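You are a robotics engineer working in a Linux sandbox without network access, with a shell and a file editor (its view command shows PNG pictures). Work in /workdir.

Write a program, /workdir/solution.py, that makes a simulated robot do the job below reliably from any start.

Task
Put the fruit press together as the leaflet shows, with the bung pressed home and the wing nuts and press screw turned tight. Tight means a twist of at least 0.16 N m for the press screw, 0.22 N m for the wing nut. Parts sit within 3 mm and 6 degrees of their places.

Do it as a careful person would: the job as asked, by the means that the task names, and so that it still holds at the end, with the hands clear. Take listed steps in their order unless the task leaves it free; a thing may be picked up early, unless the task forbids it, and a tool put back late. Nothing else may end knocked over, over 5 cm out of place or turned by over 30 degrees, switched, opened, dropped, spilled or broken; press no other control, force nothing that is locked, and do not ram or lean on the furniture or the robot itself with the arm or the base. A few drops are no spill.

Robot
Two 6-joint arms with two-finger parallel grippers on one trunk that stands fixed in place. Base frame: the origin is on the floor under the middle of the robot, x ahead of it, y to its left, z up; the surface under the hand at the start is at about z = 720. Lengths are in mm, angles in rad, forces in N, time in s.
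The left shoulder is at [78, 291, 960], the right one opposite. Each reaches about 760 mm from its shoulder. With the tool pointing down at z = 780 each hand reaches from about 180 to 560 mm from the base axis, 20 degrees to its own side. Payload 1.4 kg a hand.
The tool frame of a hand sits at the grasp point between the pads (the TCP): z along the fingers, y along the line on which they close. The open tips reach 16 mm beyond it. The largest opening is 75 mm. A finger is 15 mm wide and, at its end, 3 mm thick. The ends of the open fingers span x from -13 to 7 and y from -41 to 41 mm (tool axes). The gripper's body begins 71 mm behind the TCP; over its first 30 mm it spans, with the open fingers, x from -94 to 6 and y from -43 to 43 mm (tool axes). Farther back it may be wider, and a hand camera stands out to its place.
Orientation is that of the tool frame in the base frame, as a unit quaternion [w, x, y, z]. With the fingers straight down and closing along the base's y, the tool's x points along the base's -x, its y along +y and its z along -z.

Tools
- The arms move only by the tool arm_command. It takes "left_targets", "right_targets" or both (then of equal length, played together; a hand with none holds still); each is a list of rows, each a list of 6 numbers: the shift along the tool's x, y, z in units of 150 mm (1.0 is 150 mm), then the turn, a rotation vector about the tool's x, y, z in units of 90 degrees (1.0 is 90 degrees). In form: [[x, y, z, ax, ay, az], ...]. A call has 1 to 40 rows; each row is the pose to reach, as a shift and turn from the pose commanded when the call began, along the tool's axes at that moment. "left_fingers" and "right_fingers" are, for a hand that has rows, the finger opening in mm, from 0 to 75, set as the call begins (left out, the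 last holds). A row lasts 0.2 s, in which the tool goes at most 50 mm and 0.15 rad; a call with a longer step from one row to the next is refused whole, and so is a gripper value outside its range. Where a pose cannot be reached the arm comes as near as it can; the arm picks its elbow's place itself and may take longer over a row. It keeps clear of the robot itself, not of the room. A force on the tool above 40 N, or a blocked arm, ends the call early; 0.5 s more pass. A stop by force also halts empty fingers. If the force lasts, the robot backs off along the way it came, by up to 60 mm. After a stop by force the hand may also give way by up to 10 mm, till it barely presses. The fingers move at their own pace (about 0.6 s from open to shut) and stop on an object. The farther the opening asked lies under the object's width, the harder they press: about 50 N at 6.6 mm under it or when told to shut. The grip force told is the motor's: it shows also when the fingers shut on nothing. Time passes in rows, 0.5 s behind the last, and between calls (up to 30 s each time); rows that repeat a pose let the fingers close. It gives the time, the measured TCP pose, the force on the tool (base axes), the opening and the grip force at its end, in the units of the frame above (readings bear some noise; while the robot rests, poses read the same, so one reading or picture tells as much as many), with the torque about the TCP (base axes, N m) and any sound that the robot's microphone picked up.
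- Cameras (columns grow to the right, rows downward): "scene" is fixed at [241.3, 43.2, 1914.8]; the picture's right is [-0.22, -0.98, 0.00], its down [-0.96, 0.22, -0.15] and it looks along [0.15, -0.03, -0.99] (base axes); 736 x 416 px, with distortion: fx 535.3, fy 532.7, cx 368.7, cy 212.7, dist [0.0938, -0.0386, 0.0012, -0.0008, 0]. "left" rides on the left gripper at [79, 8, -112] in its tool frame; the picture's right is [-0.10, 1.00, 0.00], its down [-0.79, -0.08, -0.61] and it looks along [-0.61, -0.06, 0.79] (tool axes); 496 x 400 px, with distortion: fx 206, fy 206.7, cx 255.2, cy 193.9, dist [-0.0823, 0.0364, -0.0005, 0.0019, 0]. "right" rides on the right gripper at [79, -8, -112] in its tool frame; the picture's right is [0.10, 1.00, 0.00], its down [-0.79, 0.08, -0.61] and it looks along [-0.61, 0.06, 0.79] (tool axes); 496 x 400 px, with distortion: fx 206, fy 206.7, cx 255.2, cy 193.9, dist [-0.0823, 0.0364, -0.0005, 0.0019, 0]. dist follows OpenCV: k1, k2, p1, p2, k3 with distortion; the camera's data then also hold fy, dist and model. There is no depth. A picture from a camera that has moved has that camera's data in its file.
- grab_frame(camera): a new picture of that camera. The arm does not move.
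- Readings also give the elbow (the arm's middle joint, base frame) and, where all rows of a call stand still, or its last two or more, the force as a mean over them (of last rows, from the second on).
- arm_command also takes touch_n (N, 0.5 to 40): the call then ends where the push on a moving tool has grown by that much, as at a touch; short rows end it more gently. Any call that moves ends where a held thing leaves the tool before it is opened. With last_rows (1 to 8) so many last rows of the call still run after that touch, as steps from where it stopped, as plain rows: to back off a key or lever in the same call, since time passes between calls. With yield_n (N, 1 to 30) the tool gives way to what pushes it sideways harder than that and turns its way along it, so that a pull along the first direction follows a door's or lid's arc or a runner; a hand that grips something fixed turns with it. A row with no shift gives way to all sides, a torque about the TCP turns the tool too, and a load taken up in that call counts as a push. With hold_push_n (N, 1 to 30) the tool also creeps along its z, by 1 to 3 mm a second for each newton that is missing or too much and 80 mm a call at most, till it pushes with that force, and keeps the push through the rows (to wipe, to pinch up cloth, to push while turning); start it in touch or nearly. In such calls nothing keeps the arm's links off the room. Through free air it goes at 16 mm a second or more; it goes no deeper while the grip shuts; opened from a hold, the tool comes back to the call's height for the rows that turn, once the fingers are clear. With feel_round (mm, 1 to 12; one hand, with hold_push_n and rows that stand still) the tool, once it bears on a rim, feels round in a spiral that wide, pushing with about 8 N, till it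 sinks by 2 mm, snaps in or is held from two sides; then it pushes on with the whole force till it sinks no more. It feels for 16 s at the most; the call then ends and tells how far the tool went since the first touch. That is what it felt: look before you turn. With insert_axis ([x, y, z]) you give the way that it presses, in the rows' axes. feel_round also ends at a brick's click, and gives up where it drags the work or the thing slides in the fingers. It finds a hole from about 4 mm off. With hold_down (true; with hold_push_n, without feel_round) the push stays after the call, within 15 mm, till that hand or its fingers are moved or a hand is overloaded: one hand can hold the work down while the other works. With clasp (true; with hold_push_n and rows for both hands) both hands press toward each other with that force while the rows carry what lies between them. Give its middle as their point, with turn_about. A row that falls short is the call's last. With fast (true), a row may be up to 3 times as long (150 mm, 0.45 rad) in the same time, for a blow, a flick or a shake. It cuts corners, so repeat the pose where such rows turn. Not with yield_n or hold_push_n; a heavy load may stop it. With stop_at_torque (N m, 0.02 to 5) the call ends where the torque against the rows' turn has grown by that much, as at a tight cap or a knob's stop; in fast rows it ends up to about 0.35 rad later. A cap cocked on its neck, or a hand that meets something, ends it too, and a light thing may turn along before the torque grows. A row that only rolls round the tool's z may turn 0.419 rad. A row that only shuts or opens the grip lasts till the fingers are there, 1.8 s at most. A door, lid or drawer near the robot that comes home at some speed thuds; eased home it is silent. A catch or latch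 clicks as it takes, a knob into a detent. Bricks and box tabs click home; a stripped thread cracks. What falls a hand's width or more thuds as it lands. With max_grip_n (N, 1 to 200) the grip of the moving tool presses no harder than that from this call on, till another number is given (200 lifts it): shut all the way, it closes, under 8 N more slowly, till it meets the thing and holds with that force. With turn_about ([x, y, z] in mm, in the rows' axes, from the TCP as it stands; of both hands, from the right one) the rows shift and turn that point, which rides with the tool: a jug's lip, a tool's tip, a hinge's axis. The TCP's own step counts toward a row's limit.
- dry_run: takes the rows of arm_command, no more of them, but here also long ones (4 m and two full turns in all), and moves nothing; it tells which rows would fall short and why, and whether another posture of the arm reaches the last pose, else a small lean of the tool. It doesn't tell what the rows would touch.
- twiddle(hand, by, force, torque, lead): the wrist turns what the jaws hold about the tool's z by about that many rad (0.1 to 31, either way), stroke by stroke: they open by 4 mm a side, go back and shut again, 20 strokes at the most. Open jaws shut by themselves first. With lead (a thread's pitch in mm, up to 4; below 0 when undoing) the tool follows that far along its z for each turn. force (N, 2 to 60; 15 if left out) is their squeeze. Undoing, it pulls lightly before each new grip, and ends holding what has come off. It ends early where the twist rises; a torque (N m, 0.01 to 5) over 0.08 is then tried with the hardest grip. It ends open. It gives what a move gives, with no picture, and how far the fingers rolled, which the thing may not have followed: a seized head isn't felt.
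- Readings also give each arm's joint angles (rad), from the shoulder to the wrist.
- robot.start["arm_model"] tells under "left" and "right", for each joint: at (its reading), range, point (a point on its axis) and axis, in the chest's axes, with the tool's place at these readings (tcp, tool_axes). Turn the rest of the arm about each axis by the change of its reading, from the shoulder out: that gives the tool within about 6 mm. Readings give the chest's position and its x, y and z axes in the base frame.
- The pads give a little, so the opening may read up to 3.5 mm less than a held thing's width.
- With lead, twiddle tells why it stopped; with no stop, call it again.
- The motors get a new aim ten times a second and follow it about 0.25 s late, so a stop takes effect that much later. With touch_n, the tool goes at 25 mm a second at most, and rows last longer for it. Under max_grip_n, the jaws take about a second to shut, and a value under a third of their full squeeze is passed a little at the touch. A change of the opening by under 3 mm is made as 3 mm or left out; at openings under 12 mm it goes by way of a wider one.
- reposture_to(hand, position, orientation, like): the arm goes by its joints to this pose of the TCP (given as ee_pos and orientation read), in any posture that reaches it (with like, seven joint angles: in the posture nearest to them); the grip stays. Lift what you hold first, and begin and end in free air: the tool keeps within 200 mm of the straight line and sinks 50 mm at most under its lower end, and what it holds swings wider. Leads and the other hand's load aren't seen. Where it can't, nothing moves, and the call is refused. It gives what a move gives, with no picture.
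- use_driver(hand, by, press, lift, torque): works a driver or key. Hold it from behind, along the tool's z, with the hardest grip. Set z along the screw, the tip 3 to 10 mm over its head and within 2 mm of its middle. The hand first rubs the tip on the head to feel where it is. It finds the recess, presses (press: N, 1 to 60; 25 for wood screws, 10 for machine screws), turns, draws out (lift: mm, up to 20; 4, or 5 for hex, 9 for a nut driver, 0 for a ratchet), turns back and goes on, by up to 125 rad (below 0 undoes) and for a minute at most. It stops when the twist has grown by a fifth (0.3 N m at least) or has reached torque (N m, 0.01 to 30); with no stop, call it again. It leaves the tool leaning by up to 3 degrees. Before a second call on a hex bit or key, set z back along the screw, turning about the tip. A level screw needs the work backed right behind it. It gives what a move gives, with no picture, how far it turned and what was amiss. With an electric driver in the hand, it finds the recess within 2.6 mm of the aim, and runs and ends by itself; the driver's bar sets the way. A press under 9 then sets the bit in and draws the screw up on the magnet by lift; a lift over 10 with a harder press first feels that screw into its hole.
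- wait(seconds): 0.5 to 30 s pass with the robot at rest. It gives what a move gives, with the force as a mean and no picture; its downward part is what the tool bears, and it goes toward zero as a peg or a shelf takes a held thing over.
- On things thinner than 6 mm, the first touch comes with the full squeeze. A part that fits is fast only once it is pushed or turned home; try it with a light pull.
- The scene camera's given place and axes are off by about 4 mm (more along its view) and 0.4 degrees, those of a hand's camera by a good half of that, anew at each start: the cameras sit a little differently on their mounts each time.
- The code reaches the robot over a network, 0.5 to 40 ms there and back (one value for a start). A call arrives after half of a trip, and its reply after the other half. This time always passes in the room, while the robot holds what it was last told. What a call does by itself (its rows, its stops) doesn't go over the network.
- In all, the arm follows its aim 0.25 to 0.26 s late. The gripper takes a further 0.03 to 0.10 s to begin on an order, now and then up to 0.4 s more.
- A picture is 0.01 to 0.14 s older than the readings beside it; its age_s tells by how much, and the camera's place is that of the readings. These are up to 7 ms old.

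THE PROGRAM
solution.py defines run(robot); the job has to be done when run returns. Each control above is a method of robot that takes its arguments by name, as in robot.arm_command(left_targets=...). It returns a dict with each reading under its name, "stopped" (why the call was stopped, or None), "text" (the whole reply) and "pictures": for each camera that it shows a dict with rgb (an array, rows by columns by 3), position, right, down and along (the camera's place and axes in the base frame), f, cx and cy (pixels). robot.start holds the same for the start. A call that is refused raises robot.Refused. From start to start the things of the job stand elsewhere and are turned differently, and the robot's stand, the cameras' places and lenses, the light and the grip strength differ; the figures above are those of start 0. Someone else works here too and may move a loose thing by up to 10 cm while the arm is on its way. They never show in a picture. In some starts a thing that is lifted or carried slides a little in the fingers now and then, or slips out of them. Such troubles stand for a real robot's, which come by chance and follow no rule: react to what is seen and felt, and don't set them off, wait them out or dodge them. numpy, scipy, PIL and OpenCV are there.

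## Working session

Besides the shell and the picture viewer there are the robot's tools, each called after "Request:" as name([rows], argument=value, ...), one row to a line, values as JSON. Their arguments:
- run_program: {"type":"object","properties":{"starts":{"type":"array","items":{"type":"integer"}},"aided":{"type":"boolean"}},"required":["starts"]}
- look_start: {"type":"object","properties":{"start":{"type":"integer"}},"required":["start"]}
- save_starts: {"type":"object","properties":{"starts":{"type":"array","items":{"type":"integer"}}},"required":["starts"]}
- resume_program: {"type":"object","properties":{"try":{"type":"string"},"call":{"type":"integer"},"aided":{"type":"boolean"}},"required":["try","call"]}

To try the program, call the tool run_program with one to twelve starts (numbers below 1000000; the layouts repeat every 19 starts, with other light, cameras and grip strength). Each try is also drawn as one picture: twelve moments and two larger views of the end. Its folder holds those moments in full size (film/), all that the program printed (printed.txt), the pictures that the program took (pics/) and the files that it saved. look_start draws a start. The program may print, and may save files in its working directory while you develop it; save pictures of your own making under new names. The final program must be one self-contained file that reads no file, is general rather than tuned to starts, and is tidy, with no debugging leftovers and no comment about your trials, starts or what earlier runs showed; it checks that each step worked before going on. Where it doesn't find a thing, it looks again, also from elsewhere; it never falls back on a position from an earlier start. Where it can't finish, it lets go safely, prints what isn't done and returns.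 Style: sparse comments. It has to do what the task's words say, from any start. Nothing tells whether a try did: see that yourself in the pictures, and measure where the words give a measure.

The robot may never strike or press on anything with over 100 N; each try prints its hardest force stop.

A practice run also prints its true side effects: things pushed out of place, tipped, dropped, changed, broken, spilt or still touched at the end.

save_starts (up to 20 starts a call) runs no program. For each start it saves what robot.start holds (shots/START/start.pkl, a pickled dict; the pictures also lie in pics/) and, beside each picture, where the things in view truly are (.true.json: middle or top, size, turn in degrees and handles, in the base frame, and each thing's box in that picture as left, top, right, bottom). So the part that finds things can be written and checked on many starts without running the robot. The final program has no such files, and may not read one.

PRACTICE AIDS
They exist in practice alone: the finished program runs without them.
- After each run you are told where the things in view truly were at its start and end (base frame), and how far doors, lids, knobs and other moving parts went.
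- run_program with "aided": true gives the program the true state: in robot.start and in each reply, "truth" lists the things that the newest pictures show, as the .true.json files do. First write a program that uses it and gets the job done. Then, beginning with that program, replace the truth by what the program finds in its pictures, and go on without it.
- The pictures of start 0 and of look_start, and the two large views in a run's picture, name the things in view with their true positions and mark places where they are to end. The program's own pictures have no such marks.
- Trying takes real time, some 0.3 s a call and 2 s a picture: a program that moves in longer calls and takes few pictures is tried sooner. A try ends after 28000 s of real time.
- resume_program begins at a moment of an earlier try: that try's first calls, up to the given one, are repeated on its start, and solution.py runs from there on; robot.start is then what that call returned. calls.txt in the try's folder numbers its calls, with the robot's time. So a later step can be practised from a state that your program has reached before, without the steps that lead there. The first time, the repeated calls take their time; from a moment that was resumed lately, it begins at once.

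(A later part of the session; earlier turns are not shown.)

```bash
cd /workdir && cat src/f_plan.py
```

```text
# ---------------------------------------------------------------- planning

# Where on the pads a part is taken (tool x and z), and what that costs.
BITES = ((-2, 3, 0.0), (0, 8, 0.15), (3, 11.5, 0.5), (0, 11.5, 0.5))
NO_WAY = 1e3
ABOVE_ALL = TABLE + 135
NEAR_EDGE = 300.0
SPARE, PINCH_SPARE = 14.0, 9.0


def fingertips(gap):
    """The corners of the fingers' ends and of the gripper's body, in the tool frame."""
    half = np.asarray(gap, float)[..., None, None] / 2
    corners = np.array([[8, 2, 16], [-5, 2, 16], [-94, 26, -48.0]]) + half * [0, 1, 0]
    return np.concatenate([corners, corners * [1, -1, 1]], -2)


def grasps_of(part, holds, room, arm):
    """All ways to take a part by these holds: tool poses in its frame, widths and costs."""
    poses, widths, costs = [], [], []
    spins = pose(pointing(0, np.arange(-180, 180, 5.0)))
    for (frame, width, cost), flip, (x, z, extra) in itertools.product(holds, (0, 180), BITES):
        ways = frame @ pose(rz(flip)) @ spins @ shift(-x, 0, -z)
        hand = arm.hand_balls(width + 10)
        balls = np.concatenate([carry(ways, hand[:, :3]), np.tile(hand[:, 3:], (len(ways), 1, 1))], -1)
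        ways = ways[room.clearance(balls, [Thing(part, np.eye(4))], 3, floor=False) > 2.5]
        poses += list(ways)
        widths += [width] * len(ways)
        costs += [cost + extra] * len(ways)
    return np.array(poses), np.array(widths), np.array(costs)


def pinches_of(thing):
    """Ways to pinch a small thing anyhow as it lies, also with the hand leaned sideways."""
    yaw, lean, tilt = grid(np.arange(0, 360, 7.5), (-30, -20, -10, 0, 10, 20, 30), np.arange(-30, 60, 5)).T
    corners = (thing.corners - thing.middle) @ rz(yaw)
    low, high = corners.min(1), corners.max(1)
    widths, centres = (high - low)[:, 1], thing.middle + (rz(yaw) @ (low + high)[..., None])[..., 0] / 2
    tools = pose(rz(yaw) @ rx(lean) @ pointing(0, tilt), centres) @ shift(-1.5, 0, -11.5)
    lift = thing.corners[:, 2].min() + 2 - carry(tools, fingertips(widths + PINCH_SPARE))[..., 2].min(1)
    tools[:, 2, 3] += np.maximum(lift, 0)
    costs = (widths - widths.min()) / 25 + (lean / 40) ** 2 + np.maximum(lift, 0) / 6
    return inv(thing.pose) @ tools[lift < 7], widths[lift < 7], costs[lift < 7]


class Stop:
    """A pose in which a part is put down or taken up. It is reached from above, the last way (entry) in touch."""

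    def __init__(self, local, on=None, entry=0.0, lands=None, cost=0.0, spare=8.0, peek=None):
        self.local, self.on, self.entry, self.cost, self.spare = local, on, entry, cost, spare
        self.lands, self.peek = lands, peek

    @property
    def where(self):
        return self.local if self.on is None else self.on.pose @ self.local

    def holds(self, thing):
        """Whether the thing is here already."""
        if not thing.found or self.on is None or thing.holder is not self.on:
            return False
        error = (thing.pose - (self.where if self.lands is None else self.lands))[:3, 3]
        return np.linalg.norm(error[:2]) < 2 and error[2] < 3 and slant(thing.pose) < 5

    @property
    def rise(self):
        return max(self.entry + 24, ABOVE_ALL - self.where[2, 3])


class Planner:
    def __init__(self, room):
        self.room, self.grasps, self.shunned = room, {}, []
        trunk = Part("trunk", None, 0, 0)
        trunk.slab(300, 800, 0, 215, 0, 0, x=-20)
        self.fixtures = [Thing(trunk.finish(), on_table(0, 0))]

    def obstacles(self, *apart):
        return [thing for thing in self.room.known() if thing not in apart] + self.fixtures

    def clearance(self, arm, q, gap):
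        """How far the arm and its load keep from all things, and from the height to which any loose thing reaches."""
        balls = arm.balls(q, gap)[..., :-13, :]
        links = arm.link_balls(q)[..., 5:, :]
        if arm.cargo:
            part = arm.cargo.part
            points = carry(arm.tool(q) @ arm.cargo.local, np.r_[part.corners, part.spots])
            balls = np.concatenate([balls, np.concatenate([points, 0 * points[..., :1]], -1)], -2)
        balls = np.concatenate([balls, links], -2)
        above = (balls[..., 2] - balls[..., 3]).min(-1) - ABOVE_ALL + 45
        return np.minimum(self.room.clearance(balls, self.obstacles(arm.cargo), 30.0), above)

    def route(self, arm, goal, gap):
        """Corners of a way in joint space that keeps off everything."""
        start, lift = arm.q, np.array([0, -1, 0, 1, 0, 0.0])
        low, high = arm.chain.limits.T + [[0.08], [-0.08]]
        rooms = self.clearance(arm, np.array([start, goal]), gap)
        ends = arm.chain.fk(np.array([start, goal]))

        def clear(corners, most):
            for a, b in zip([start, *corners], corners):
                path = np.linspace(a, b, int(np.abs(b - a).max() / 0.05) + 3)
                apart = np.linalg.norm(arm.chain.fk(path)[:, None, :2, 3] - ends[:, :2, 3], axis=-1)
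                need = np.minimum((rooms - 2 + 0.15 * apart).min(1), most)
                if (self.clearance(arm, path, gap) < need).any():
                    return False
            return True

        def length(corners):
            return np.linalg.norm(np.diff([start, *corners], axis=0) * [3, 3, 2, 1, 1, 0.7], axis=1).sum()

        def climbs(q):
            straight = arm.chain.ik(pose(p=np.outer([40, 80, 120], UP)) @ arm.chain.fk(q))
            steps = [[]] + [list(straight[:k + 1]) for k in np.flatnonzero(arm.chain.margin(straight) > 0.03)]
            return steps + [way + [np.clip([q, *way][-1] + by * lift, low, high)] for way in steps[:3] for by in (0.12, 0.3)]

        rng, ups, downs = np.random.default_rng(0), climbs(start), [way[::-1] + [goal] for way in climbs(goal)]
        ways = sorted((up + down for up in ups for down in downs), key=length)
        middles = np.clip((start + goal) / 2 + 0.35 * lift + rng.normal(0, [0.25, 0.25, 0.3, 0.4, 0.3, 0.5], (120, 6)), low, high)
        ways += sorted((ups[rng.integers(len(ups))] + [q] + downs[rng.integers(len(downs))]
                        for q in middles[middles[:, 2] > 0.5]), key=length)
        for most, corners in itertools.product((22, 10), ways):
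            if clear(corners, most):
                return corners
        raise Failed("no free way for the arm")

    def way_out(self, thing):
        """The least shift along the table after which the thing can be lifted past what overhangs it."""
        points, others = carry(thing.pose, thing.part.points), self.obstacles(thing)
        if thing.holder is None:
            for distance in (0, 8, 16, 24, 32, 40):
                shifts = at_height(ngon(distance, 12), 0)
                lifts = (points + shifts[:, None])[:, None] + np.outer(np.arange(3, 45, 8), UP)[:, None]
                rooms = [self.room.room_at(lift.reshape(-1, 3), others) for lift in lifts[:12 if distance else 1]]
                if max(rooms) > (3 if distance else 0):
                    return shifts[np.argmax(rooms)]
        return np.zeros(3)

    def roomier(self, thing):
        """A place close by with more room, to which the thing can be slid."""
        points, others = carry(thing.pose, thing.part.points), self.obstacles(thing)
        least, options = min(self.room.room_at(points, others) - 1, 3), []
        for direction in at_height(ngon(1, 12), 0):
            for distance in range(5, 41, 5):
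                room = self.room.room_at(points + distance * direction, others)
                if room < least or thing.middle[0] + distance * direction[0] < NEAR_EDGE:
                    break
                options.append((min(room, 25) - 0.1 * distance, distance * direction))
        return [Stop(pose(p=way) @ thing.pose) for _, way in sorted(options, key=lambda option: -option[0])[:2]]

    def free_places(self, thing, turns=range(0, 360, 30), keep_off=()):
        """For each turn, the places on the open table that suit the one arm, the other and both."""
        spots = at_height(grid(np.arange(NEAR_EDGE + 20, 520, 20), np.arange(-330, 471, 20)), TABLE + 20)
        reaches = np.array([np.abs(np.linalg.norm((spots - arm.chain.shoulder)[:, :2], axis=1) - 340) for arm in self.room.arms])
        footprint, places = at_height(grid(*(span(half, 30) for half in thing.part.halves[:2])), 0), []
        for yaw in turns:
            points = spots[:, None] + footprint @ rz(yaw).T
            rooms = self.room.clearance(np.dstack([points, 0 * points[..., 0]]), self.obstacles(thing), 95, floor=False)
            usable = (rooms > 25) & (points[..., 0].min(1) > NEAR_EDGE)
            for point in keep_off:
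                usable &= np.linalg.norm((points - point)[..., :2], axis=2).min(1) > 170
            best = {np.argmax(np.where(usable, rooms - 0.3 * reach, -NO_WAY)) for reach in (*reaches, reaches.max(0))}
            places += [on_table(*spots[k, :2], yaw) for k in best if usable[k]]
        return places

    def set_downs(self, thing, keep_off=()):
        """Free places for the thing, lying as it does now."""
        lie = pose(rz(-heading(thing.pose[:3, 0]))) @ pose(p=-np.r_[thing.middle[:2], thing.corners[:, 2].min()]) @ thing.pose
        return [Stop(place @ lie) for place in self.free_places(thing, range(0, 360, 45), keep_off)]

    def lay_downs(self, thing):
        return [Stop(place @ thing.part.rests[-1][0], spare=12) for place in self.free_places(thing)]

    def reach_cost(self, arm, tools, rise):
        cost = 0.0
        for height in (0, rise):
            margin = arm.chain.margin(arm.solve(shift(z=height) @ tools, exact=False))
            cost = np.maximum(cost, np.where(margin < 0.07, NO_WAY, 4 * np.maximum(0.35 - margin, 0) ** 2 / 0.35))
        return cost

    def crowd_cost(self, arm, tools, gaps, stop, apart, least=0.8):
        """What the nearness of other things costs on the way straight up from these tool poses."""
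        cost = np.zeros(len(tools))
        for height in np.r_[0, np.arange(12, stop.rise + 20, 25).clip(None, stop.rise)]:
            open_ = np.flatnonzero(cost < NO_WAY)
            if len(open_):
                lifted = shift(z=height) @ tools[open_]
                balls = arm.balls(arm.solve(lifted, exact=False), gaps[open_], lifted)
                room = self.room.clearance(np.delete(balls, np.s_[-13:-8], 1), self.obstacles(*apart), 20, floor=False)
                floor = (balls[..., 2] - balls[..., 3]).min(1) - TABLE
                price = 1.5 * (1 - room / 20) ** 3 + np.maximum(1 - floor / 4, 0)
                cost[open_] = np.maximum(cost[open_], np.where((room < least) | (floor < 2 * least - 1.6), NO_WAY, price))
        return cost

    def plan(self, thing, goals, middles=(), taste=None, rough=False):
        """The first carry of the cheapest chain of carries: its cost, arm, grasp, width and where it ends."""
        part, arms, pinched = thing.part, self.room.arms, rough and thing.part.small
        if (part, rough) not in self.grasps:
            self.grasps[part, rough] = grasps_of(part, part.holds + part.pinches * rough, self.room, arms[0])
        poses, widths, costs = pinches_of(thing) if pinched else self.grasps[part, rough]
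        holder = thing.holder if thing.holder in arms else None
        if holder:
            poses, widths, costs = np.r_[poses, [inv(thing.local)]], np.r_[widths, holder.gap + 2], np.r_[costs, 0]
        n = len(poses)
        stops = [Stop(thing.pose, spare=PINCH_SPARE if pinched else SPARE), *middles, *goals]
        ends = np.arange(len(stops)) > len(middles)
        puts = [stop.where for stop in stops]
        takes = [where if stop.lands is None else stop.lands for stop, where in zip(stops, puts)]
        edge = np.array([[8, 0, 16, 1], [-5, 0, 16, 1], [-94, 0, -48, 1], [100, 0, -125, 1.0]]).T

        def first_guess(where, stop):
            tools = where @ poses
            above = (tools[:, 2] @ edge).min(1) > TABLE - 0.5
            cost = np.full((len(arms), n), NO_WAY)
            for row, arm in zip(cost, arms):
                row[above] = self.reach_cost(arm, tools[above], stop.rise)
                for tool in [tool for user, tool in self.shunned if user is arm]:
                    near = np.linalg.norm(tools[:, :3, 3] - tool[:3, 3], axis=1) < 20
                    row += 0.7 * near * ((tools[:, :3, :3] * tool[:3, :3]).sum((1, 2)) > 2.9)
            return cost.ravel()

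        table = np.full((2, len(stops), len(arms) * n), NO_WAY)
        for i, stop in enumerate(stops):
            if i:
                table[1, i] = first_guess(puts[i], stop) + stop.cost
            if i and not ends[i]:
                table[0, i] = table[1, i] - stop.cost if stop.lands is None else first_guess(takes[i], stop)
            elif i and taste:
                table[1, i] += np.concatenate([taste(arm, puts[i] @ poses) for arm in arms])
        if not holder:
            table[0, 0] = first_guess(takes[0], stops[0])
        checked = table >= NO_WAY
        if holder:
            table[0, 1:, n - 1::n] = NO_WAY
            table[0, 0, arms.index(holder) * n + n - 1] = 0
        holding = np.tile(costs, len(arms)) + 2.0
        for _ in range(400):
            reached, chains = np.where(np.arange(len(stops)), NO_WAY, 0.0), []
            for _ in range(3 if middles else 1):
                lifted = reached[:, None] + table[0]
                held = lifted.min(0) + holding
                total = held + table[1]
                reached = total.min(1)
                chains.append((np.where(ends, reached, 2 * NO_WAY), total, lifted))
            last = int(np.argmin([chain[0].min() for chain in chains]))
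            cost, i = chains[last][0].min(), chains[last][0].argmin()
            if cost >= NO_WAY:
                return None
            sure = True
            for _, total, lifted in chains[last::-1]:
                g, end = total[i].argmin(), i
                i = lifted[:, g].argmin()
                merit = lifted[i] + holding + table[1, end]
                for side, row in ((0, i), (1, end)):
                    if not checked[side, row, g]:
                        sure = False
                        batch = np.argsort(np.where(checked[side, row], 2 * NO_WAY, merit))[:120]
                        batch = batch[~checked[side, row, batch] & (merit[batch] < NO_WAY)]
                        checked[side, row, batch] = True
                        for k, arm in enumerate(arms):
                            own = batch[batch // n == k]
                            tools = (takes, puts)[side][row] @ poses[own % n]
                            gaps = widths[own % n] + (stops[row].spare if side else stops[0].spare)
                            table[side, row, own] += self.crowd_cost(arm, tools, gaps, stops[row], [thing])
            if sure:
                dbg("plan", thing.part.name, float(cost), "carries", last + 1, arms[g // n], "tilts", tilt_of(takes[0] @ poses[g % n]), tilt_of(puts[end] @ poses[g % n]), "width", widths[g % n], "to", puts[end])
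                return cost, arms[g // n], poses[g % n], widths[g % n], stops[end]
        return None
```

```bash
cd /workdir && cat src/g_job.py
```

```text
# ---------------------------------------------------------------- looking and moving

# Tool place, heading and tilt of the left hand's first looks; the right hand's are their mirror image.
SURVEY = (((340, 400, 1000), 0, 0), ((470, 330, 1010), -25, 22), ((340, 150, 1000), 20, 0),
          ((420, 60, 1010), -15, 28), ((330, 60, 990), -75, 5))
PARK = ((230, 520, 1010), 10, 5)


class Hands:
    def __init__(self, robot):
        self.robot = robot
        self.left, self.right = self.arms = [Arm(robot, side) for side in ("left", "right")]
        self.scene = Mount(robot.start["pictures"]["scene"])
        self.room = room = Room(self.arms)
        self.planner, self.trying, self.waiting = Planner(room), None, []
        self.base, self.rack, self.cage, self.beam, self.ram, self.strainer, self.block, self.bung, self.leaflet = (
            room.add(make()) for make in
            (make_base, make_rack, make_cage, make_beam, make_ram, make_strainer, make_block, make_bung, make_leaflet))
        stave, nut = make_stave(), make_nut()
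        self.staves = [room.add(stave, pocket, self.rack) for pocket in POCKETS]
        self.nuts = [room.add(nut), room.add(nut)]
        self.screw = room.add(make_screw(), pose(rz(90), (0, 0, 4)), self.block)

    def view(self, picture, arm=None):
        mount = arm or self.scene
        q = arm and arm.chain.ik(camera_pose(picture) @ inv(arm.lens)) - TRAIL * arm.slack
        balls = np.vstack([other.balls(other.q, other.gap) for other in self.arms])
        eye = arm.pose @ arm.lens @ nudge(arm.errors[11:]) if arm else mount.camera(q, mount.errors)
        balls = np.c_[carry(inv(eye), balls[:, :3]), balls[:, 3] + (1.5 if arm else 8)]
        return View(picture, mount, q, balls[np.linalg.norm(balls[:, :3], axis=1) > balls[:, 3] + 25])

    def snap(self, arm=None):
        name = arm.side if arm else "scene"
        return self.view(self.robot.grab_frame(camera=name)["pictures"][name], arm)

    def look(self, arm, at=None):
        """A picture by the hand's camera. Laid over the press and the thing, it corrects the hand's place."""
        room, view = self.room, self.snap(arm)
        if at is None:
            return view
        given, place, before, results = view.pose, at.local, at.pose, []
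        seated = at.rides(self.base)
        loose = spread(0.7, 0.7, 0.2, az=0.6) if seated else spread(2, 2, 0.2, az=150 / at.part.size)
        movers = {} if at is self.base else {at: loose}
        press = room.family(self.base)
        shown = list(dict.fromkeys(press + room.family(at)))
        for coarse in (False, True):
            view.pose, at.local = given, place
            if coarse and seated:
                room.swivel(view, shown, 1.5)
            elif coarse:
                room.choose([view], at, pose(p=grid(span(5, 1), span(5, 1), span(2, 1))) @ before, 1.0)
                level = shift(z=before[2, 3] - at.pose[2, 3])
                view.pose = level @ view.pose
                at.put(level @ at.pose, at.holder)
            room.adjust([view], movers, press, reaches=(3.5, 2.5, 1.5))
            results.append((np.prod(room.agreement([view], *shown)), view.pose, at.local))
        _, view.pose, at.local = max(results, key=lambda result: result[0])
        if seated:
            view.pose, at.local = before @ inv(at.pose) @ view.pose, place
        arm.correction = view.pose @ inv(given) @ arm.correction
        dbg("  camera", (arm.pose - inv(arm.correction) @ arm.pose)[:3, 3], np.degrees(angle_axis(arm.correction[:3, :3])), results[0][0], results[1][0], movers and at)
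        return view

    def posture(self, arm, place, yaw, tilt):
        return arm.chain.ik(pose(pointing(arm.sign * yaw, tilt), np.multiply(place, [1, arm.sign, 1])))

    def park(self, arm):
        q = self.posture(arm, *PARK)
        if np.abs(arm.q - q).max() > 0.1:
            arm.sweep(self.planner.route(arm, q, arm.gap))

    def travel(self, arm, q, fingers=None):
        for other in self.arms:
            if other is not arm:
                self.park(other)
        arm.correction = np.eye(4)
        arm.sweep(self.planner.route(arm, q, max(arm.gap, fingers or 0)), fingers=fingers, rest=2)

    def tour(self, arm, lean):
        """Pictures of the whole table by the hand's camera."""
        shots = []
        for place, yaw, tilt in SURVEY:
            arm.sweep([self.posture(arm, place, yaw + lean, tilt + abs(lean) / 2)], fingers=75, rest=2)
            shots.append(self.snap(arm))
        arm.tone = np.median([view.table_tone() for view in shots], 0) - 0.1
        arm.sweep([self.posture(arm, (380, 300, 1030), 0, 15), self.posture(arm, *PARK)])
        return shots

    def survey(self):
        """Finds all things, and with them the errors of the arms and cameras."""
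        room = self.room
        views = [self.view(self.robot.start["pictures"]["scene"])]
        for arm in self.arms:
            arm.sweep([self.posture(arm, *PARK)])
        views.append(self.snap())
        self.scene.tone = views[-1].table_tone()
        large = [self.base, self.rack, self.cage, self.beam, self.ram, self.strainer, self.block]
        for lean in (0, 20, -20):
            shots = {arm: self.tour(arm, lean) for arm in self.arms}
            for least in (0.42, 0.42, 0.36, 0.3):
                for thing in large:
                    if not thing.found:
                        room.search(views, thing, least=least)
                for arm in self.arms:
                    views += self.align(arm, shots[arm], views, [thing for thing in large if thing.found])
                if all(thing.found for thing in large) and (least < 0.4 or not any(shots.values())):
                    break
            if self.base.found and all(arm.aligned for arm in self.arms):
                break
        else:
            raise Failed("the press was not found")
        self.find_leaflet(views)
        for thing in large:
            if thing is not self.base and not (thing.found and room.search(views, thing, around(thing.middle, 75))):
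                room.search(views, thing)
        room.adjust(views, {thing: spread(5, 5, 0.3, az=2) for thing in large if thing.found}, learn=True)
        sides = [self.base.pose @ pose(rz(yaw)) for yaw in (0, 180)]
        self.base.put(min(sides, key=lambda M: room.shade(views, carry(M, [DRAIN, 0, FLOOR - 2]))))
        for thing in (*self.nuts, self.bung):
            room.search(views, thing, least=0.33)
        dbg("SURVEY", self)
        self.find(views)

    def find_leaflet(self, views):
        middle = self.base.pose[:2, 3] + [190, 150]
        self.leaflet.put(on_table(*middle))
        for half, step, blur in (((130, 260, 18), (14, 14, 4.5), 3.0), ((14, 14, 4), (3, 3, 1), 1.0)):
            x, y, yaw = grid(*map(span, half, step)).T
            poses = self.leaflet.pose @ pose(rz(yaw), np.c_[x, y, 0 * x])
            self.room.choose(self.room.best_views(views, carry(self.leaflet.pose, [50, 0, 110]), 20, 2) + views[1:2],
                             self.leaflet, poses, blur)
        self.room.adjust(views, {self.leaflet: spread(5, 5, az=2)})
        dbg("leaflet", self.leaflet, self.room.agreement(views, self.leaflet))

    def align(self, arm, shots, views, things):
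        """Takes from shots those that can be laid over the things, and returns them."""
        room, good = self.room, []
        marks = [member for thing in things for member in room.family(thing)]
        for view in sorted(shots, key=lambda view: -len(room.outline(view, marks)[0])):
            guide = good or [other for other in views if other.mount is arm]
            errors, doubt = arm.errors, arm.doubt
            if guide:
                room.adjust(guide, {}, marks, reaches=(1.5,), learn=True)
            view.pose = arm.camera(view.q, arm.errors)
            arm.errors, arm.doubt = errors, doubt
            room.swivel(view, marks, 3.5 if guide else 8.0)
            room.adjust([view], {}, marks, reaches=(5, 4, 3, 2))
            fits = np.array([room.agreement([view], thing) for thing in things])
            dbg("  align", arm.side, fits[:, 0] @ fits[:, 1] / (fits[:, 1].sum() + 30), fits.T)
            if fits[:, 0] @ fits[:, 1] / (fits[:, 1].sum() + 30) > 0.42:
                good.append(view)
                shots.remove(view)
                arm.aligned = True
        if arm.aligned:
            room.adjust(views + good, {thing: spread(5, 5, 0.3, az=2) for thing in things}, marks)
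        return good

    def vantage(self, point, distances, apart_from=None):
        """Takes a hand to where its camera sees the point well, and returns that arm."""
        options, probes = [], point + np.r_[at_height(ngon(12, 5), 3), [6 * UP]]
        things = [thing for thing in self.room.known() if np.linalg.norm(thing.middle - point) > 5]
        yaw, tilt, distance = grid(np.arange(-160, 161, 20), np.arange(-45, 46, 10), distances).T
        for arm in self.arms:
            tools = pose(pointing(yaw, tilt), point) @ pose(p=-arm.lens[:3, 3] - np.outer(distance, [-0.25, 0, 0.97]))
            stack = arm.solve(tools, exact=False)
            cost = distance / 60 + np.abs(tilt + 10) / 30 + 0.2 * np.abs(stack - arm.q).sum(1)
            usable = arm.chain.margin(stack) > 0.15
            options += [(price, arm, q, eye) for price, q, eye in zip(cost[usable], stack[usable], carry(tools[usable], [arm.lens[:3, 3]])[:, 0])]
        options = [(price + 1.5 * self.room.hidden(eye, probes, things).sum(), arm, q) for price, arm, q, eye in options
                   if apart_from is None or np.linalg.norm(eye - apart_from) > 80]
        for price, arm, q in sorted(options, key=lambda option: option[0]):
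            if price < 11 and self.planner.clearance(arm, q, arm.gap) > 20:
                self.travel(arm, q)
                return arm
        return None

    def lost(self):
        """The things without a place that have not been looked for since."""
        return [thing for thing in self.room.things if thing.local is None and not thing.sought]

    def need(self, thing):
        if not thing.found:
            thing.sought = (thing.holder or thing).sought = False
            raise Failed(f"the {thing.part.name} was not found")

    def find(self, earlier=()):
        """Looks for the things without a place, from one side after another."""
        refuted = []
        for view in self.lookouts(earlier) if self.lost() else ():
            for thing in self.lost():
                if self.discover(view, thing, refuted):
                    place = thing.middle
                    dbg("FIND?", thing)
                    if not self.confirm(view, thing):
                        refuted.append(place)
                        thing.local = thing.holder = None
                dbg("FIND", thing)
            dbg_view(self.room, view)
            if not self.lost():
                return
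        for thing in self.lost():
            thing.sought = True

    def discover(self, view, thing, refuted):
        room, areas = self.room, [(WORK_AREA, TABLE, 0.45)]
        if thing.last_seen is not None:
            local, holder = thing.last_place
            if isinstance(holder, Thing) and holder.found:
                thing.local, thing.holder = local, holder
                doubted = any(np.linalg.norm(thing.middle - place) < 5 for place in refuted)
                room.adjust([view], {thing: spread(2, 2, 1, az=2)})
                if not doubted and room.merit([view], thing) > 0.45:
                    return True
            thing.local = thing.holder = None
            areas.insert(0, (around(thing.last_seen, 140), TABLE, 0.36))
            ledges = [(self.base, FLOOR, 85), (self.rack, 29, 85), (self.beam, 15.5, 115)]
            areas += [(around(ledge.middle, half), ledge.pose[2, 3] + height, 0.45)
                      for ledge, height, half in ledges[:3 if thing.part.small else int(thing.part.size < 55)] if ledge.found]
        return any(room.search([view], thing, *area, refuted) for area in areas)

    def confirm(self, view, thing):
        """Takes a second, closer look at a thing that was found."""
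        arm = self.vantage(thing.middle, np.array([140, 190, 250]) + thing.part.size, view.eye)
        if arm is None:
            return True
        view = self.look(arm, thing.holder)
        dbg_view(self.room, view)
        if thing.holder:
            return self.room.merit([view], thing) > 0.33
        level = thing.corners[:, 2].min()
        return self.room.search([view], thing, around(thing.middle, 30 + thing.part.size / 2), level if level > TABLE + 8 else TABLE, 0.33)

    def lookouts(self, earlier):
        """Pictures from where the hands are, from above, and then of what is still unseen of the table."""
        room, (x0, x1, y0, y1) = self.room, WORK_AREA
        cells = at_height(grid(np.arange(x0 + 40, x1, 15), np.arange(y0 + 30, y1, 15)), TABLE + 10)
        cells[np.linalg.norm((cells - self.base.middle)[:, :2], axis=1) < 90, 2] += FLOOR
        cells = cells[room.clearance(np.c_[cells, 0 * cells[:, 0]][:, None], room.known(), floor=False) > 6]
        wanted = np.ones(len(cells))
        for thing in self.lost():
            if thing.last_seen is not None:
                wanted += 30 * np.exp(-(np.linalg.norm((cells - thing.last_seen)[:, :2], axis=1) / 130) ** 4)
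        near = np.linalg.norm(cells[:, None] - cells, axis=2) < 60

        def seen(view):
            wanted[(np.linalg.norm(cells - view.eye, axis=1) < 480) & ~room.covered(view, cells)] *= 0.25
            return view

        for view in earlier:
            seen(view)
        for arm in [] if earlier else sorted(self.arms, key=lambda arm: arm.pose[2, 3]) + [None]:
            yield self.look(arm)
        for _ in range(16):
            centre = np.argmax(wanted * (near @ wanted))
            wanted[centre] = 0
            arm = self.vantage(cells[centre], (200, 260, 330))
            if arm:
                yield seen(self.look(arm))
            else:
                wanted[near[centre]] *= 0.5
```

```bash
cd /workdir && cat src/h_carry.py
```

```text
# ---------------------------------------------------------------- taking and putting

HOVER = 8.0
TIP = np.array([2.5, 0, 11.0])


class Carrier(Hands):
    def spot(self, arm, thing):
        """Looks at a thing that is to be taken, and at its neighbours."""
        room, root = self.room, thing.holder or thing
        view = self.look(arm, root)
        if thing.holder:
            room.adjust([view], {thing: spread(0.7, 0.7, 0.5, 1.5, 1.5, 2)}, reaches=(2, 1.5))
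        elif thing.part.alike:
            room.refine([view], thing)
        fit, count = room.agreement([view], thing)
        dbg("  spot", thing, fit, count, room.tint([view], thing))
        dbg_view(room, view)
        place = thing.middle
        for other in room.known():
            if other.holder is None and other not in (self.base, self.leaflet):
                if np.linalg.norm(other.middle - place) < 130 + other.part.size and room.absent(view, other):
                    dbg("  absent", other)
                    other.lose()
        if thing.found and count > 20 and fit < 0.25:
            thing.lose()
        if self.lost():
            raise Failed(f"the {self.lost()[0].part.name} is not where it was")

    def clear_above(self, thing, tool, gap):
        """By how much the tool must rise to have its fingers just above the thing."""
        return float(np.clip(thing.corners[:, 2].max() + 10 - carry(tool, fingertips(gap))[:, 2].min(), 10, 45))

    def grip(self, arm, thing, grasp, width, pinch=False):
        """Goes down on the thing and shuts the fingers; a pinch is gentle, and of any width."""
        rise, opening = Stop(thing.pose).rise, width + (PINCH_SPARE if pinch else SPARE)
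        self.trying = arm, thing.pose @ grasp
        self.travel(arm, arm.solve(shift(z=rise) @ thing.pose @ grasp), opening)
        close = self.clear_above(thing, thing.pose @ grasp, opening)
        for height in (close, 0):
            planned = thing.pose @ grasp
            self.spot(arm, thing)
            goal = thing.pose @ grasp
            cramped = self.planner.crowd_cost(arm, goal[None], np.array([opening]), Stop(thing.pose), [thing], -0.7)
            if cramped[0] >= NO_WAY or np.abs(displacement(planned, goal) * np.repeat([1, 40], 3)).max() > 10:
                self.trying = None
                raise Failed(f"the {thing.part.name} lies otherwise")
            if not height:
                arm.settle(shift(z=close) @ goal, 1.2, TIP)
            arm.line(shift(z=height) @ goal, 20 if height else 8, free=bool(height))
        arm.settle(goal, 1.0, TIP, 2, free=False)
        dbg("  at grasp", arm.miss(goal))
        low = carry(goal, fingertips(opening))[:, 2].min() - thing.corners[:, 2].min()
        if thing.part.small and low < 5:
            arm.follow(arm.solve(pose(p=np.outer([0.5, 1], -(low + 2) * UP)) @ goal), (TIP, -1.0 * UP), False)
            dbg("  on table", arm.miss(goal), low)
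            arm.fingers(0, max_grip_n=12 if pinch else 200)
        error = offset(inv(arm.pose) @ goal) * [1, 0, 1, 0, 1, 0]
        arm.relax(0, max_grip_n=12 if pinch else 200)
        dbg("  gap", arm.gap, width, arm.miss(goal))
        if arm.gap < 2.5 or not pinch and not -5 < arm.gap - width < 2.5:
            arm.fingers(opening)
            raise Failed(f"the {thing.part.name} was missed")
        thing.holder, thing.local, arm.cargo = arm, nudge(error) @ inv(grasp), thing

    def take(self, arm, thing, grasp, width, pinch=False):
        aside, rise = self.planner.way_out(thing), Stop(thing.pose).rise
        self.grip(arm, thing, grasp, width, pinch)
        if aside.any():
            dbg("  aside", aside)
            arm.line(pose(p=aside) @ arm.pose, 8, free=False)
        arm.line(shift(z=rise) @ arm.pose, 15, free=False)

    def make_way(self, thing, plan, goal):
        """Sets aside a loose part without which the plan can be made. Tells whether there was one."""
        places = {other: other.local for other in self.room.known()
                  if other.holder is None and other.part.holds and other is not thing and other not in self.waiting}
        for other in places:
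            other.local = None
        if plan():
            for other in sorted(places, key=lambda other: -other.part.size):
                other.local = places[other]
                other.local = other.local if plan() else None
        blockers = [other for other in places if other.local is None] if plan() else []
        for other in places:
            other.local = places[other]
        if blockers:
            dbg("MAKE WAY", blockers[0])
            self.waiting.append(thing)
            self.place(blockers[0], self.planner.set_downs(blockers[0], [thing.middle, goal.where[:3, 3]]))
            self.waiting.pop()
        return bool(blockers)

    def shove(self, thing):
        """Takes a thing that can't be taken properly by any hold to a better place."""
        small = thing.part.small
        stops = self.planner.set_downs(thing) if small else self.planner.roomier(thing)
        plan = stops and self.planner.plan(thing, stops, rough=True)
        if not plan:
            if stops and self.make_way(thing, lambda: self.planner.plan(thing, stops, rough=True), stops[0]):
                return
            raise Failed(f"no way to take the {thing.part.name}")
        _, arm, grasp, width, stop = plan
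        if small:
            self.take(arm, thing, grasp, width, pinch=True)
            self.travel(arm, arm.solve(shift(z=stop.rise) @ stop.where @ inv(thing.local)))
        else:
            self.grip(arm, thing, grasp, width)
        arm.line(stop.where @ inv(thing.local), 10, free=False)
        self.release(arm, stop)
        thing.lose()
        self.find()

    def inspect(self, arm, view):
        """Fits the held thing to the view. It may have slid in the fingers."""
        room, thing = self.room, arm.cargo
        before, results = thing.local, []
        drop, swing = grid(np.arange(-3, 14, 1.0), span(30, 1.5)).T
        down = unit(-arm.pose[2, :3] * [1, 0, 1])
        for slides in (None, pose(ry(swing), np.outer(drop, down))):
            thing.local = before
            if slides is not None:
                room.choose([view], thing, arm.pose @ slides @ before, 1.0)
            room.adjust([view], {thing: spread_about(arm.pose, thing.pose, x=1.2, y=1, z=1.2, ax=1, ay=4, az=1)})
            results.append((*room.agreement([view], thing), thing.local))
        fit, count, thing.local = results[int(results[1][0] > 1.15 * results[0][0] + 3 / (results[0][1] + 1))]
        dbg("  in hand", offset(thing.local @ inv(before)) * np.repeat([1, 57.3], 3), results[0][0], results[1][0], count)
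        dbg_view(room, view)

    def sight(self, arm, stop):
        """Looks at the held thing and its place together; gives the tool's pose that puts it there."""
        self.inspect(arm, self.look(arm, stop.on))
        return stop.where @ inv(arm.cargo.local)

    def approach(self, arm, stop):
        """Brings the held thing to just above the place where it enters."""
        top, above = shift(z=stop.rise) @ stop.where @ inv(arm.cargo.local), shift(z=stop.entry + HOVER)
        self.trying = arm, stop.where @ inv(arm.cargo.local)
        self.travel(arm, arm.solve(top if stop.peek is None else pose(p=stop.peek) @ top))
        goal = self.sight(arm, stop)
        if stop.peek is not None:
            arm.line(shift(z=stop.rise) @ goal, 12)
        arm.line(above @ goal, 12)
        for _ in range(3 if stop.on else 0):
            goal = self.sight(arm, stop)
            if arm.miss(above @ goal, arm.foot)[2] > HOVER - 2:
                arm.line(shift(z=HOVER + 4) @ arm.pose, 8, free=False)
            dbg("  off", arm.miss(above @ goal, arm.foot))
            near = np.linalg.norm(arm.miss(goal, arm.foot)[:2]) < 4
            arm.settle(above @ goal, 0.7, arm.foot)
            if near:
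                break
        dbg("  settled", arm.miss(above @ goal, arm.foot))
        return goal

    def wiggle(self, arm, goal, radius, push=2.0):
        """Takes the foot of the held thing round a circle, bearing down lightly."""
        turns = np.linspace(0, 2 * np.pi, 9)[:-1]
        circle = radius * np.c_[np.cos(turns), np.sin(turns), 0 * turns]
        arm.follow(arm.solve(pose(p=np.r_[circle, 0.6 * circle, [[0, 0, 0]]]) @ goal), (arm.foot, -push * UP), False)

    def lower(self, arm, goal, entry):
        """Lowers the held thing into its place, feeling round where it catches."""
        radii, drift = [1.2, 2, 2, 3, 3, 4, 2.5, 1.5], np.zeros(3)
        left = -arm.miss(goal, arm.foot)[2]
        while left > 2.5:
            if np.linalg.norm(arm.miss(goal, arm.foot)[:2]) > 7:
                raise Failed(f"the {arm.cargo.part.name} went astray")
            height = max(left - (HOVER + 6 if left > entry else 22), -2)
            arm.line(pose(p=drift + height * UP) @ goal, 5 if left > entry else 8, free=False)
            left = -arm.miss(goal, arm.foot)[2]
            dbg("  lower", height, arm.miss(goal, arm.foot), arm.force)
            caught = left
            while left > max(height, 0) + 3.2 and left > caught - 4:
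                if not radii:
                    raise Failed(f"the {arm.cargo.part.name} doesn't go in")
                if left > entry - 4:
                    drift[:2] = np.clip(drift + 0.6 * arm.miss(goal, arm.foot), -6, 6)[:2]
                self.wiggle(arm, pose(p=drift + max(left - 4, -2) * UP) @ goal, radii.pop(0))
                left = -arm.miss(goal, arm.foot)[2]
                dbg("  wiggle", arm.miss(goal, arm.foot), arm.force)
            if height < 0 and left < 3.2:
                return
            drift[:] = 0

    def release(self, arm, stop):
        thing = arm.cargo
        arm.relax()
        arm.cargo = None
        thing.put(stop.where if stop.lands is None else stop.lands, stop.on)
        arm.fingers(arm.gap + stop.spare + 1.5)
        top = shift(z=stop.rise) @ arm.pose
        arm.line(shift(z=self.clear_above(thing, arm.pose, arm.gap) + 8) @ arm.pose, 8, free=False)
        if stop.on:
            self.check(self.look(arm, stop.on), thing, stop.entry)
        arm.line(top, 20, free=False)

    def bring(self, thing, goals, middles=(), taste=None):
        """Carries the thing to just above one of the goals, if need be putting it down to take it anew."""
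        for _ in range(6):
            self.need(thing)
            plan = self.planner.plan(thing, goals, middles, taste)
            if plan is None and thing.holder is None:
                if not self.make_way(thing, lambda: self.planner.plan(thing, goals, middles, taste), goals[0]):
                    self.shove(thing)
                continue
            if plan is None:
                raise Failed(f"no way to carry the {thing.part.name}")
            _, arm, grasp, width, stop = plan
            if arm.cargo is None:
                self.take(arm, thing, grasp, width)
            goal = self.approach(arm, stop)
            if stop in goals:
                return arm, stop, goal
            self.lower(arm, goal, stop.entry)
            self.release(arm, stop)
        raise Failed(f"the {thing.part.name} can't be taken the right way")

    def place(self, thing, goals, middles=(), taste=None):
        if any(goal.holds(thing) for goal in goals):
            return
        arm, stop, goal = self.bring(thing, goals, middles, taste)
        self.lower(arm, goal, stop.entry)
        self.release(arm, stop)

    def check(self, view, thing, entry):
        """Makes sure that a thing sits in its place, and not above or beside it."""
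        room, seat, results = self.room, thing.pose, []
        beside = grid(span(4, 1), span(4, 1), [0]) if thing is self.ram else [[0, 0, 0]]
        for shifts in (beside, np.outer(np.arange(5, entry + 12, 1.5), UP)):
            room.choose([view], thing, pose(p=shifts) @ seat, 1.0)
            room.adjust([view], {thing: spread(0.7, 0.7, 1.5, 1.5, 1.5, 1)})
            fit, count = room.agreement([view], thing)
            results.append((fit, count, thing.pose))
            dbg("PLACED", thing, offset(inv(seat) @ thing.pose) * np.repeat([1, 57.3], 3), *room.agreement([view], thing))
            thing.put(seat, thing.holder)
        dbg_view(room, view)
        fit, count, where = results[int(results[1][0] > 1.15 * results[0][0] + 3 / (results[0][1] + 1))]
        if fit < 0.3 and count > 15:
            thing.lose()
            raise Failed(f"the {thing.part.name} is not in its place")
        if where[2, 3] > seat[2, 3] + 4 or thing is self.ram and np.linalg.norm((where - seat)[:2, 3]) > 2:
            thing.put(where, thing.holder)
            raise Failed(f"the {thing.part.name} is not seated")

    def withdraw(self):
        """After a mishap: takes the hands straight up, with what they still hold."""
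        for arm in self.arms:
            low = carry(arm.pose, fingertips(arm.gap))[:, 2].min()
            if arm.cargo and arm.gap < 2.5:
                arm.cargo.lose()
                arm.cargo = None
            if not arm.cargo and arm.gap > 2.5 and arm.squeeze > 5:
                arm.relax(arm.gap + 12)
            if arm.cargo:
                low = min(low, arm.cargo.corners[:, 2].min())
            if low < ABOVE_ALL - 10:
                arm.line(shift(z=ABOVE_ALL - low) @ arm.pose, 15, free=False)

    def attempt(self, step, *details):
        """Does a step; after a mishap, again and by preference in another way."""
        self.planner.shunned = []
        for tries_left in range(7, -1, -1):
            try:
                self.trying, self.waiting = None, []
                self.withdraw()
                self.find()
                return step(*details)
            except Failed as why:
                dbg("FAILED", why)
                self.planner.shunned += [self.trying] if self.trying else []
                if not tries_left:
                    raise
```

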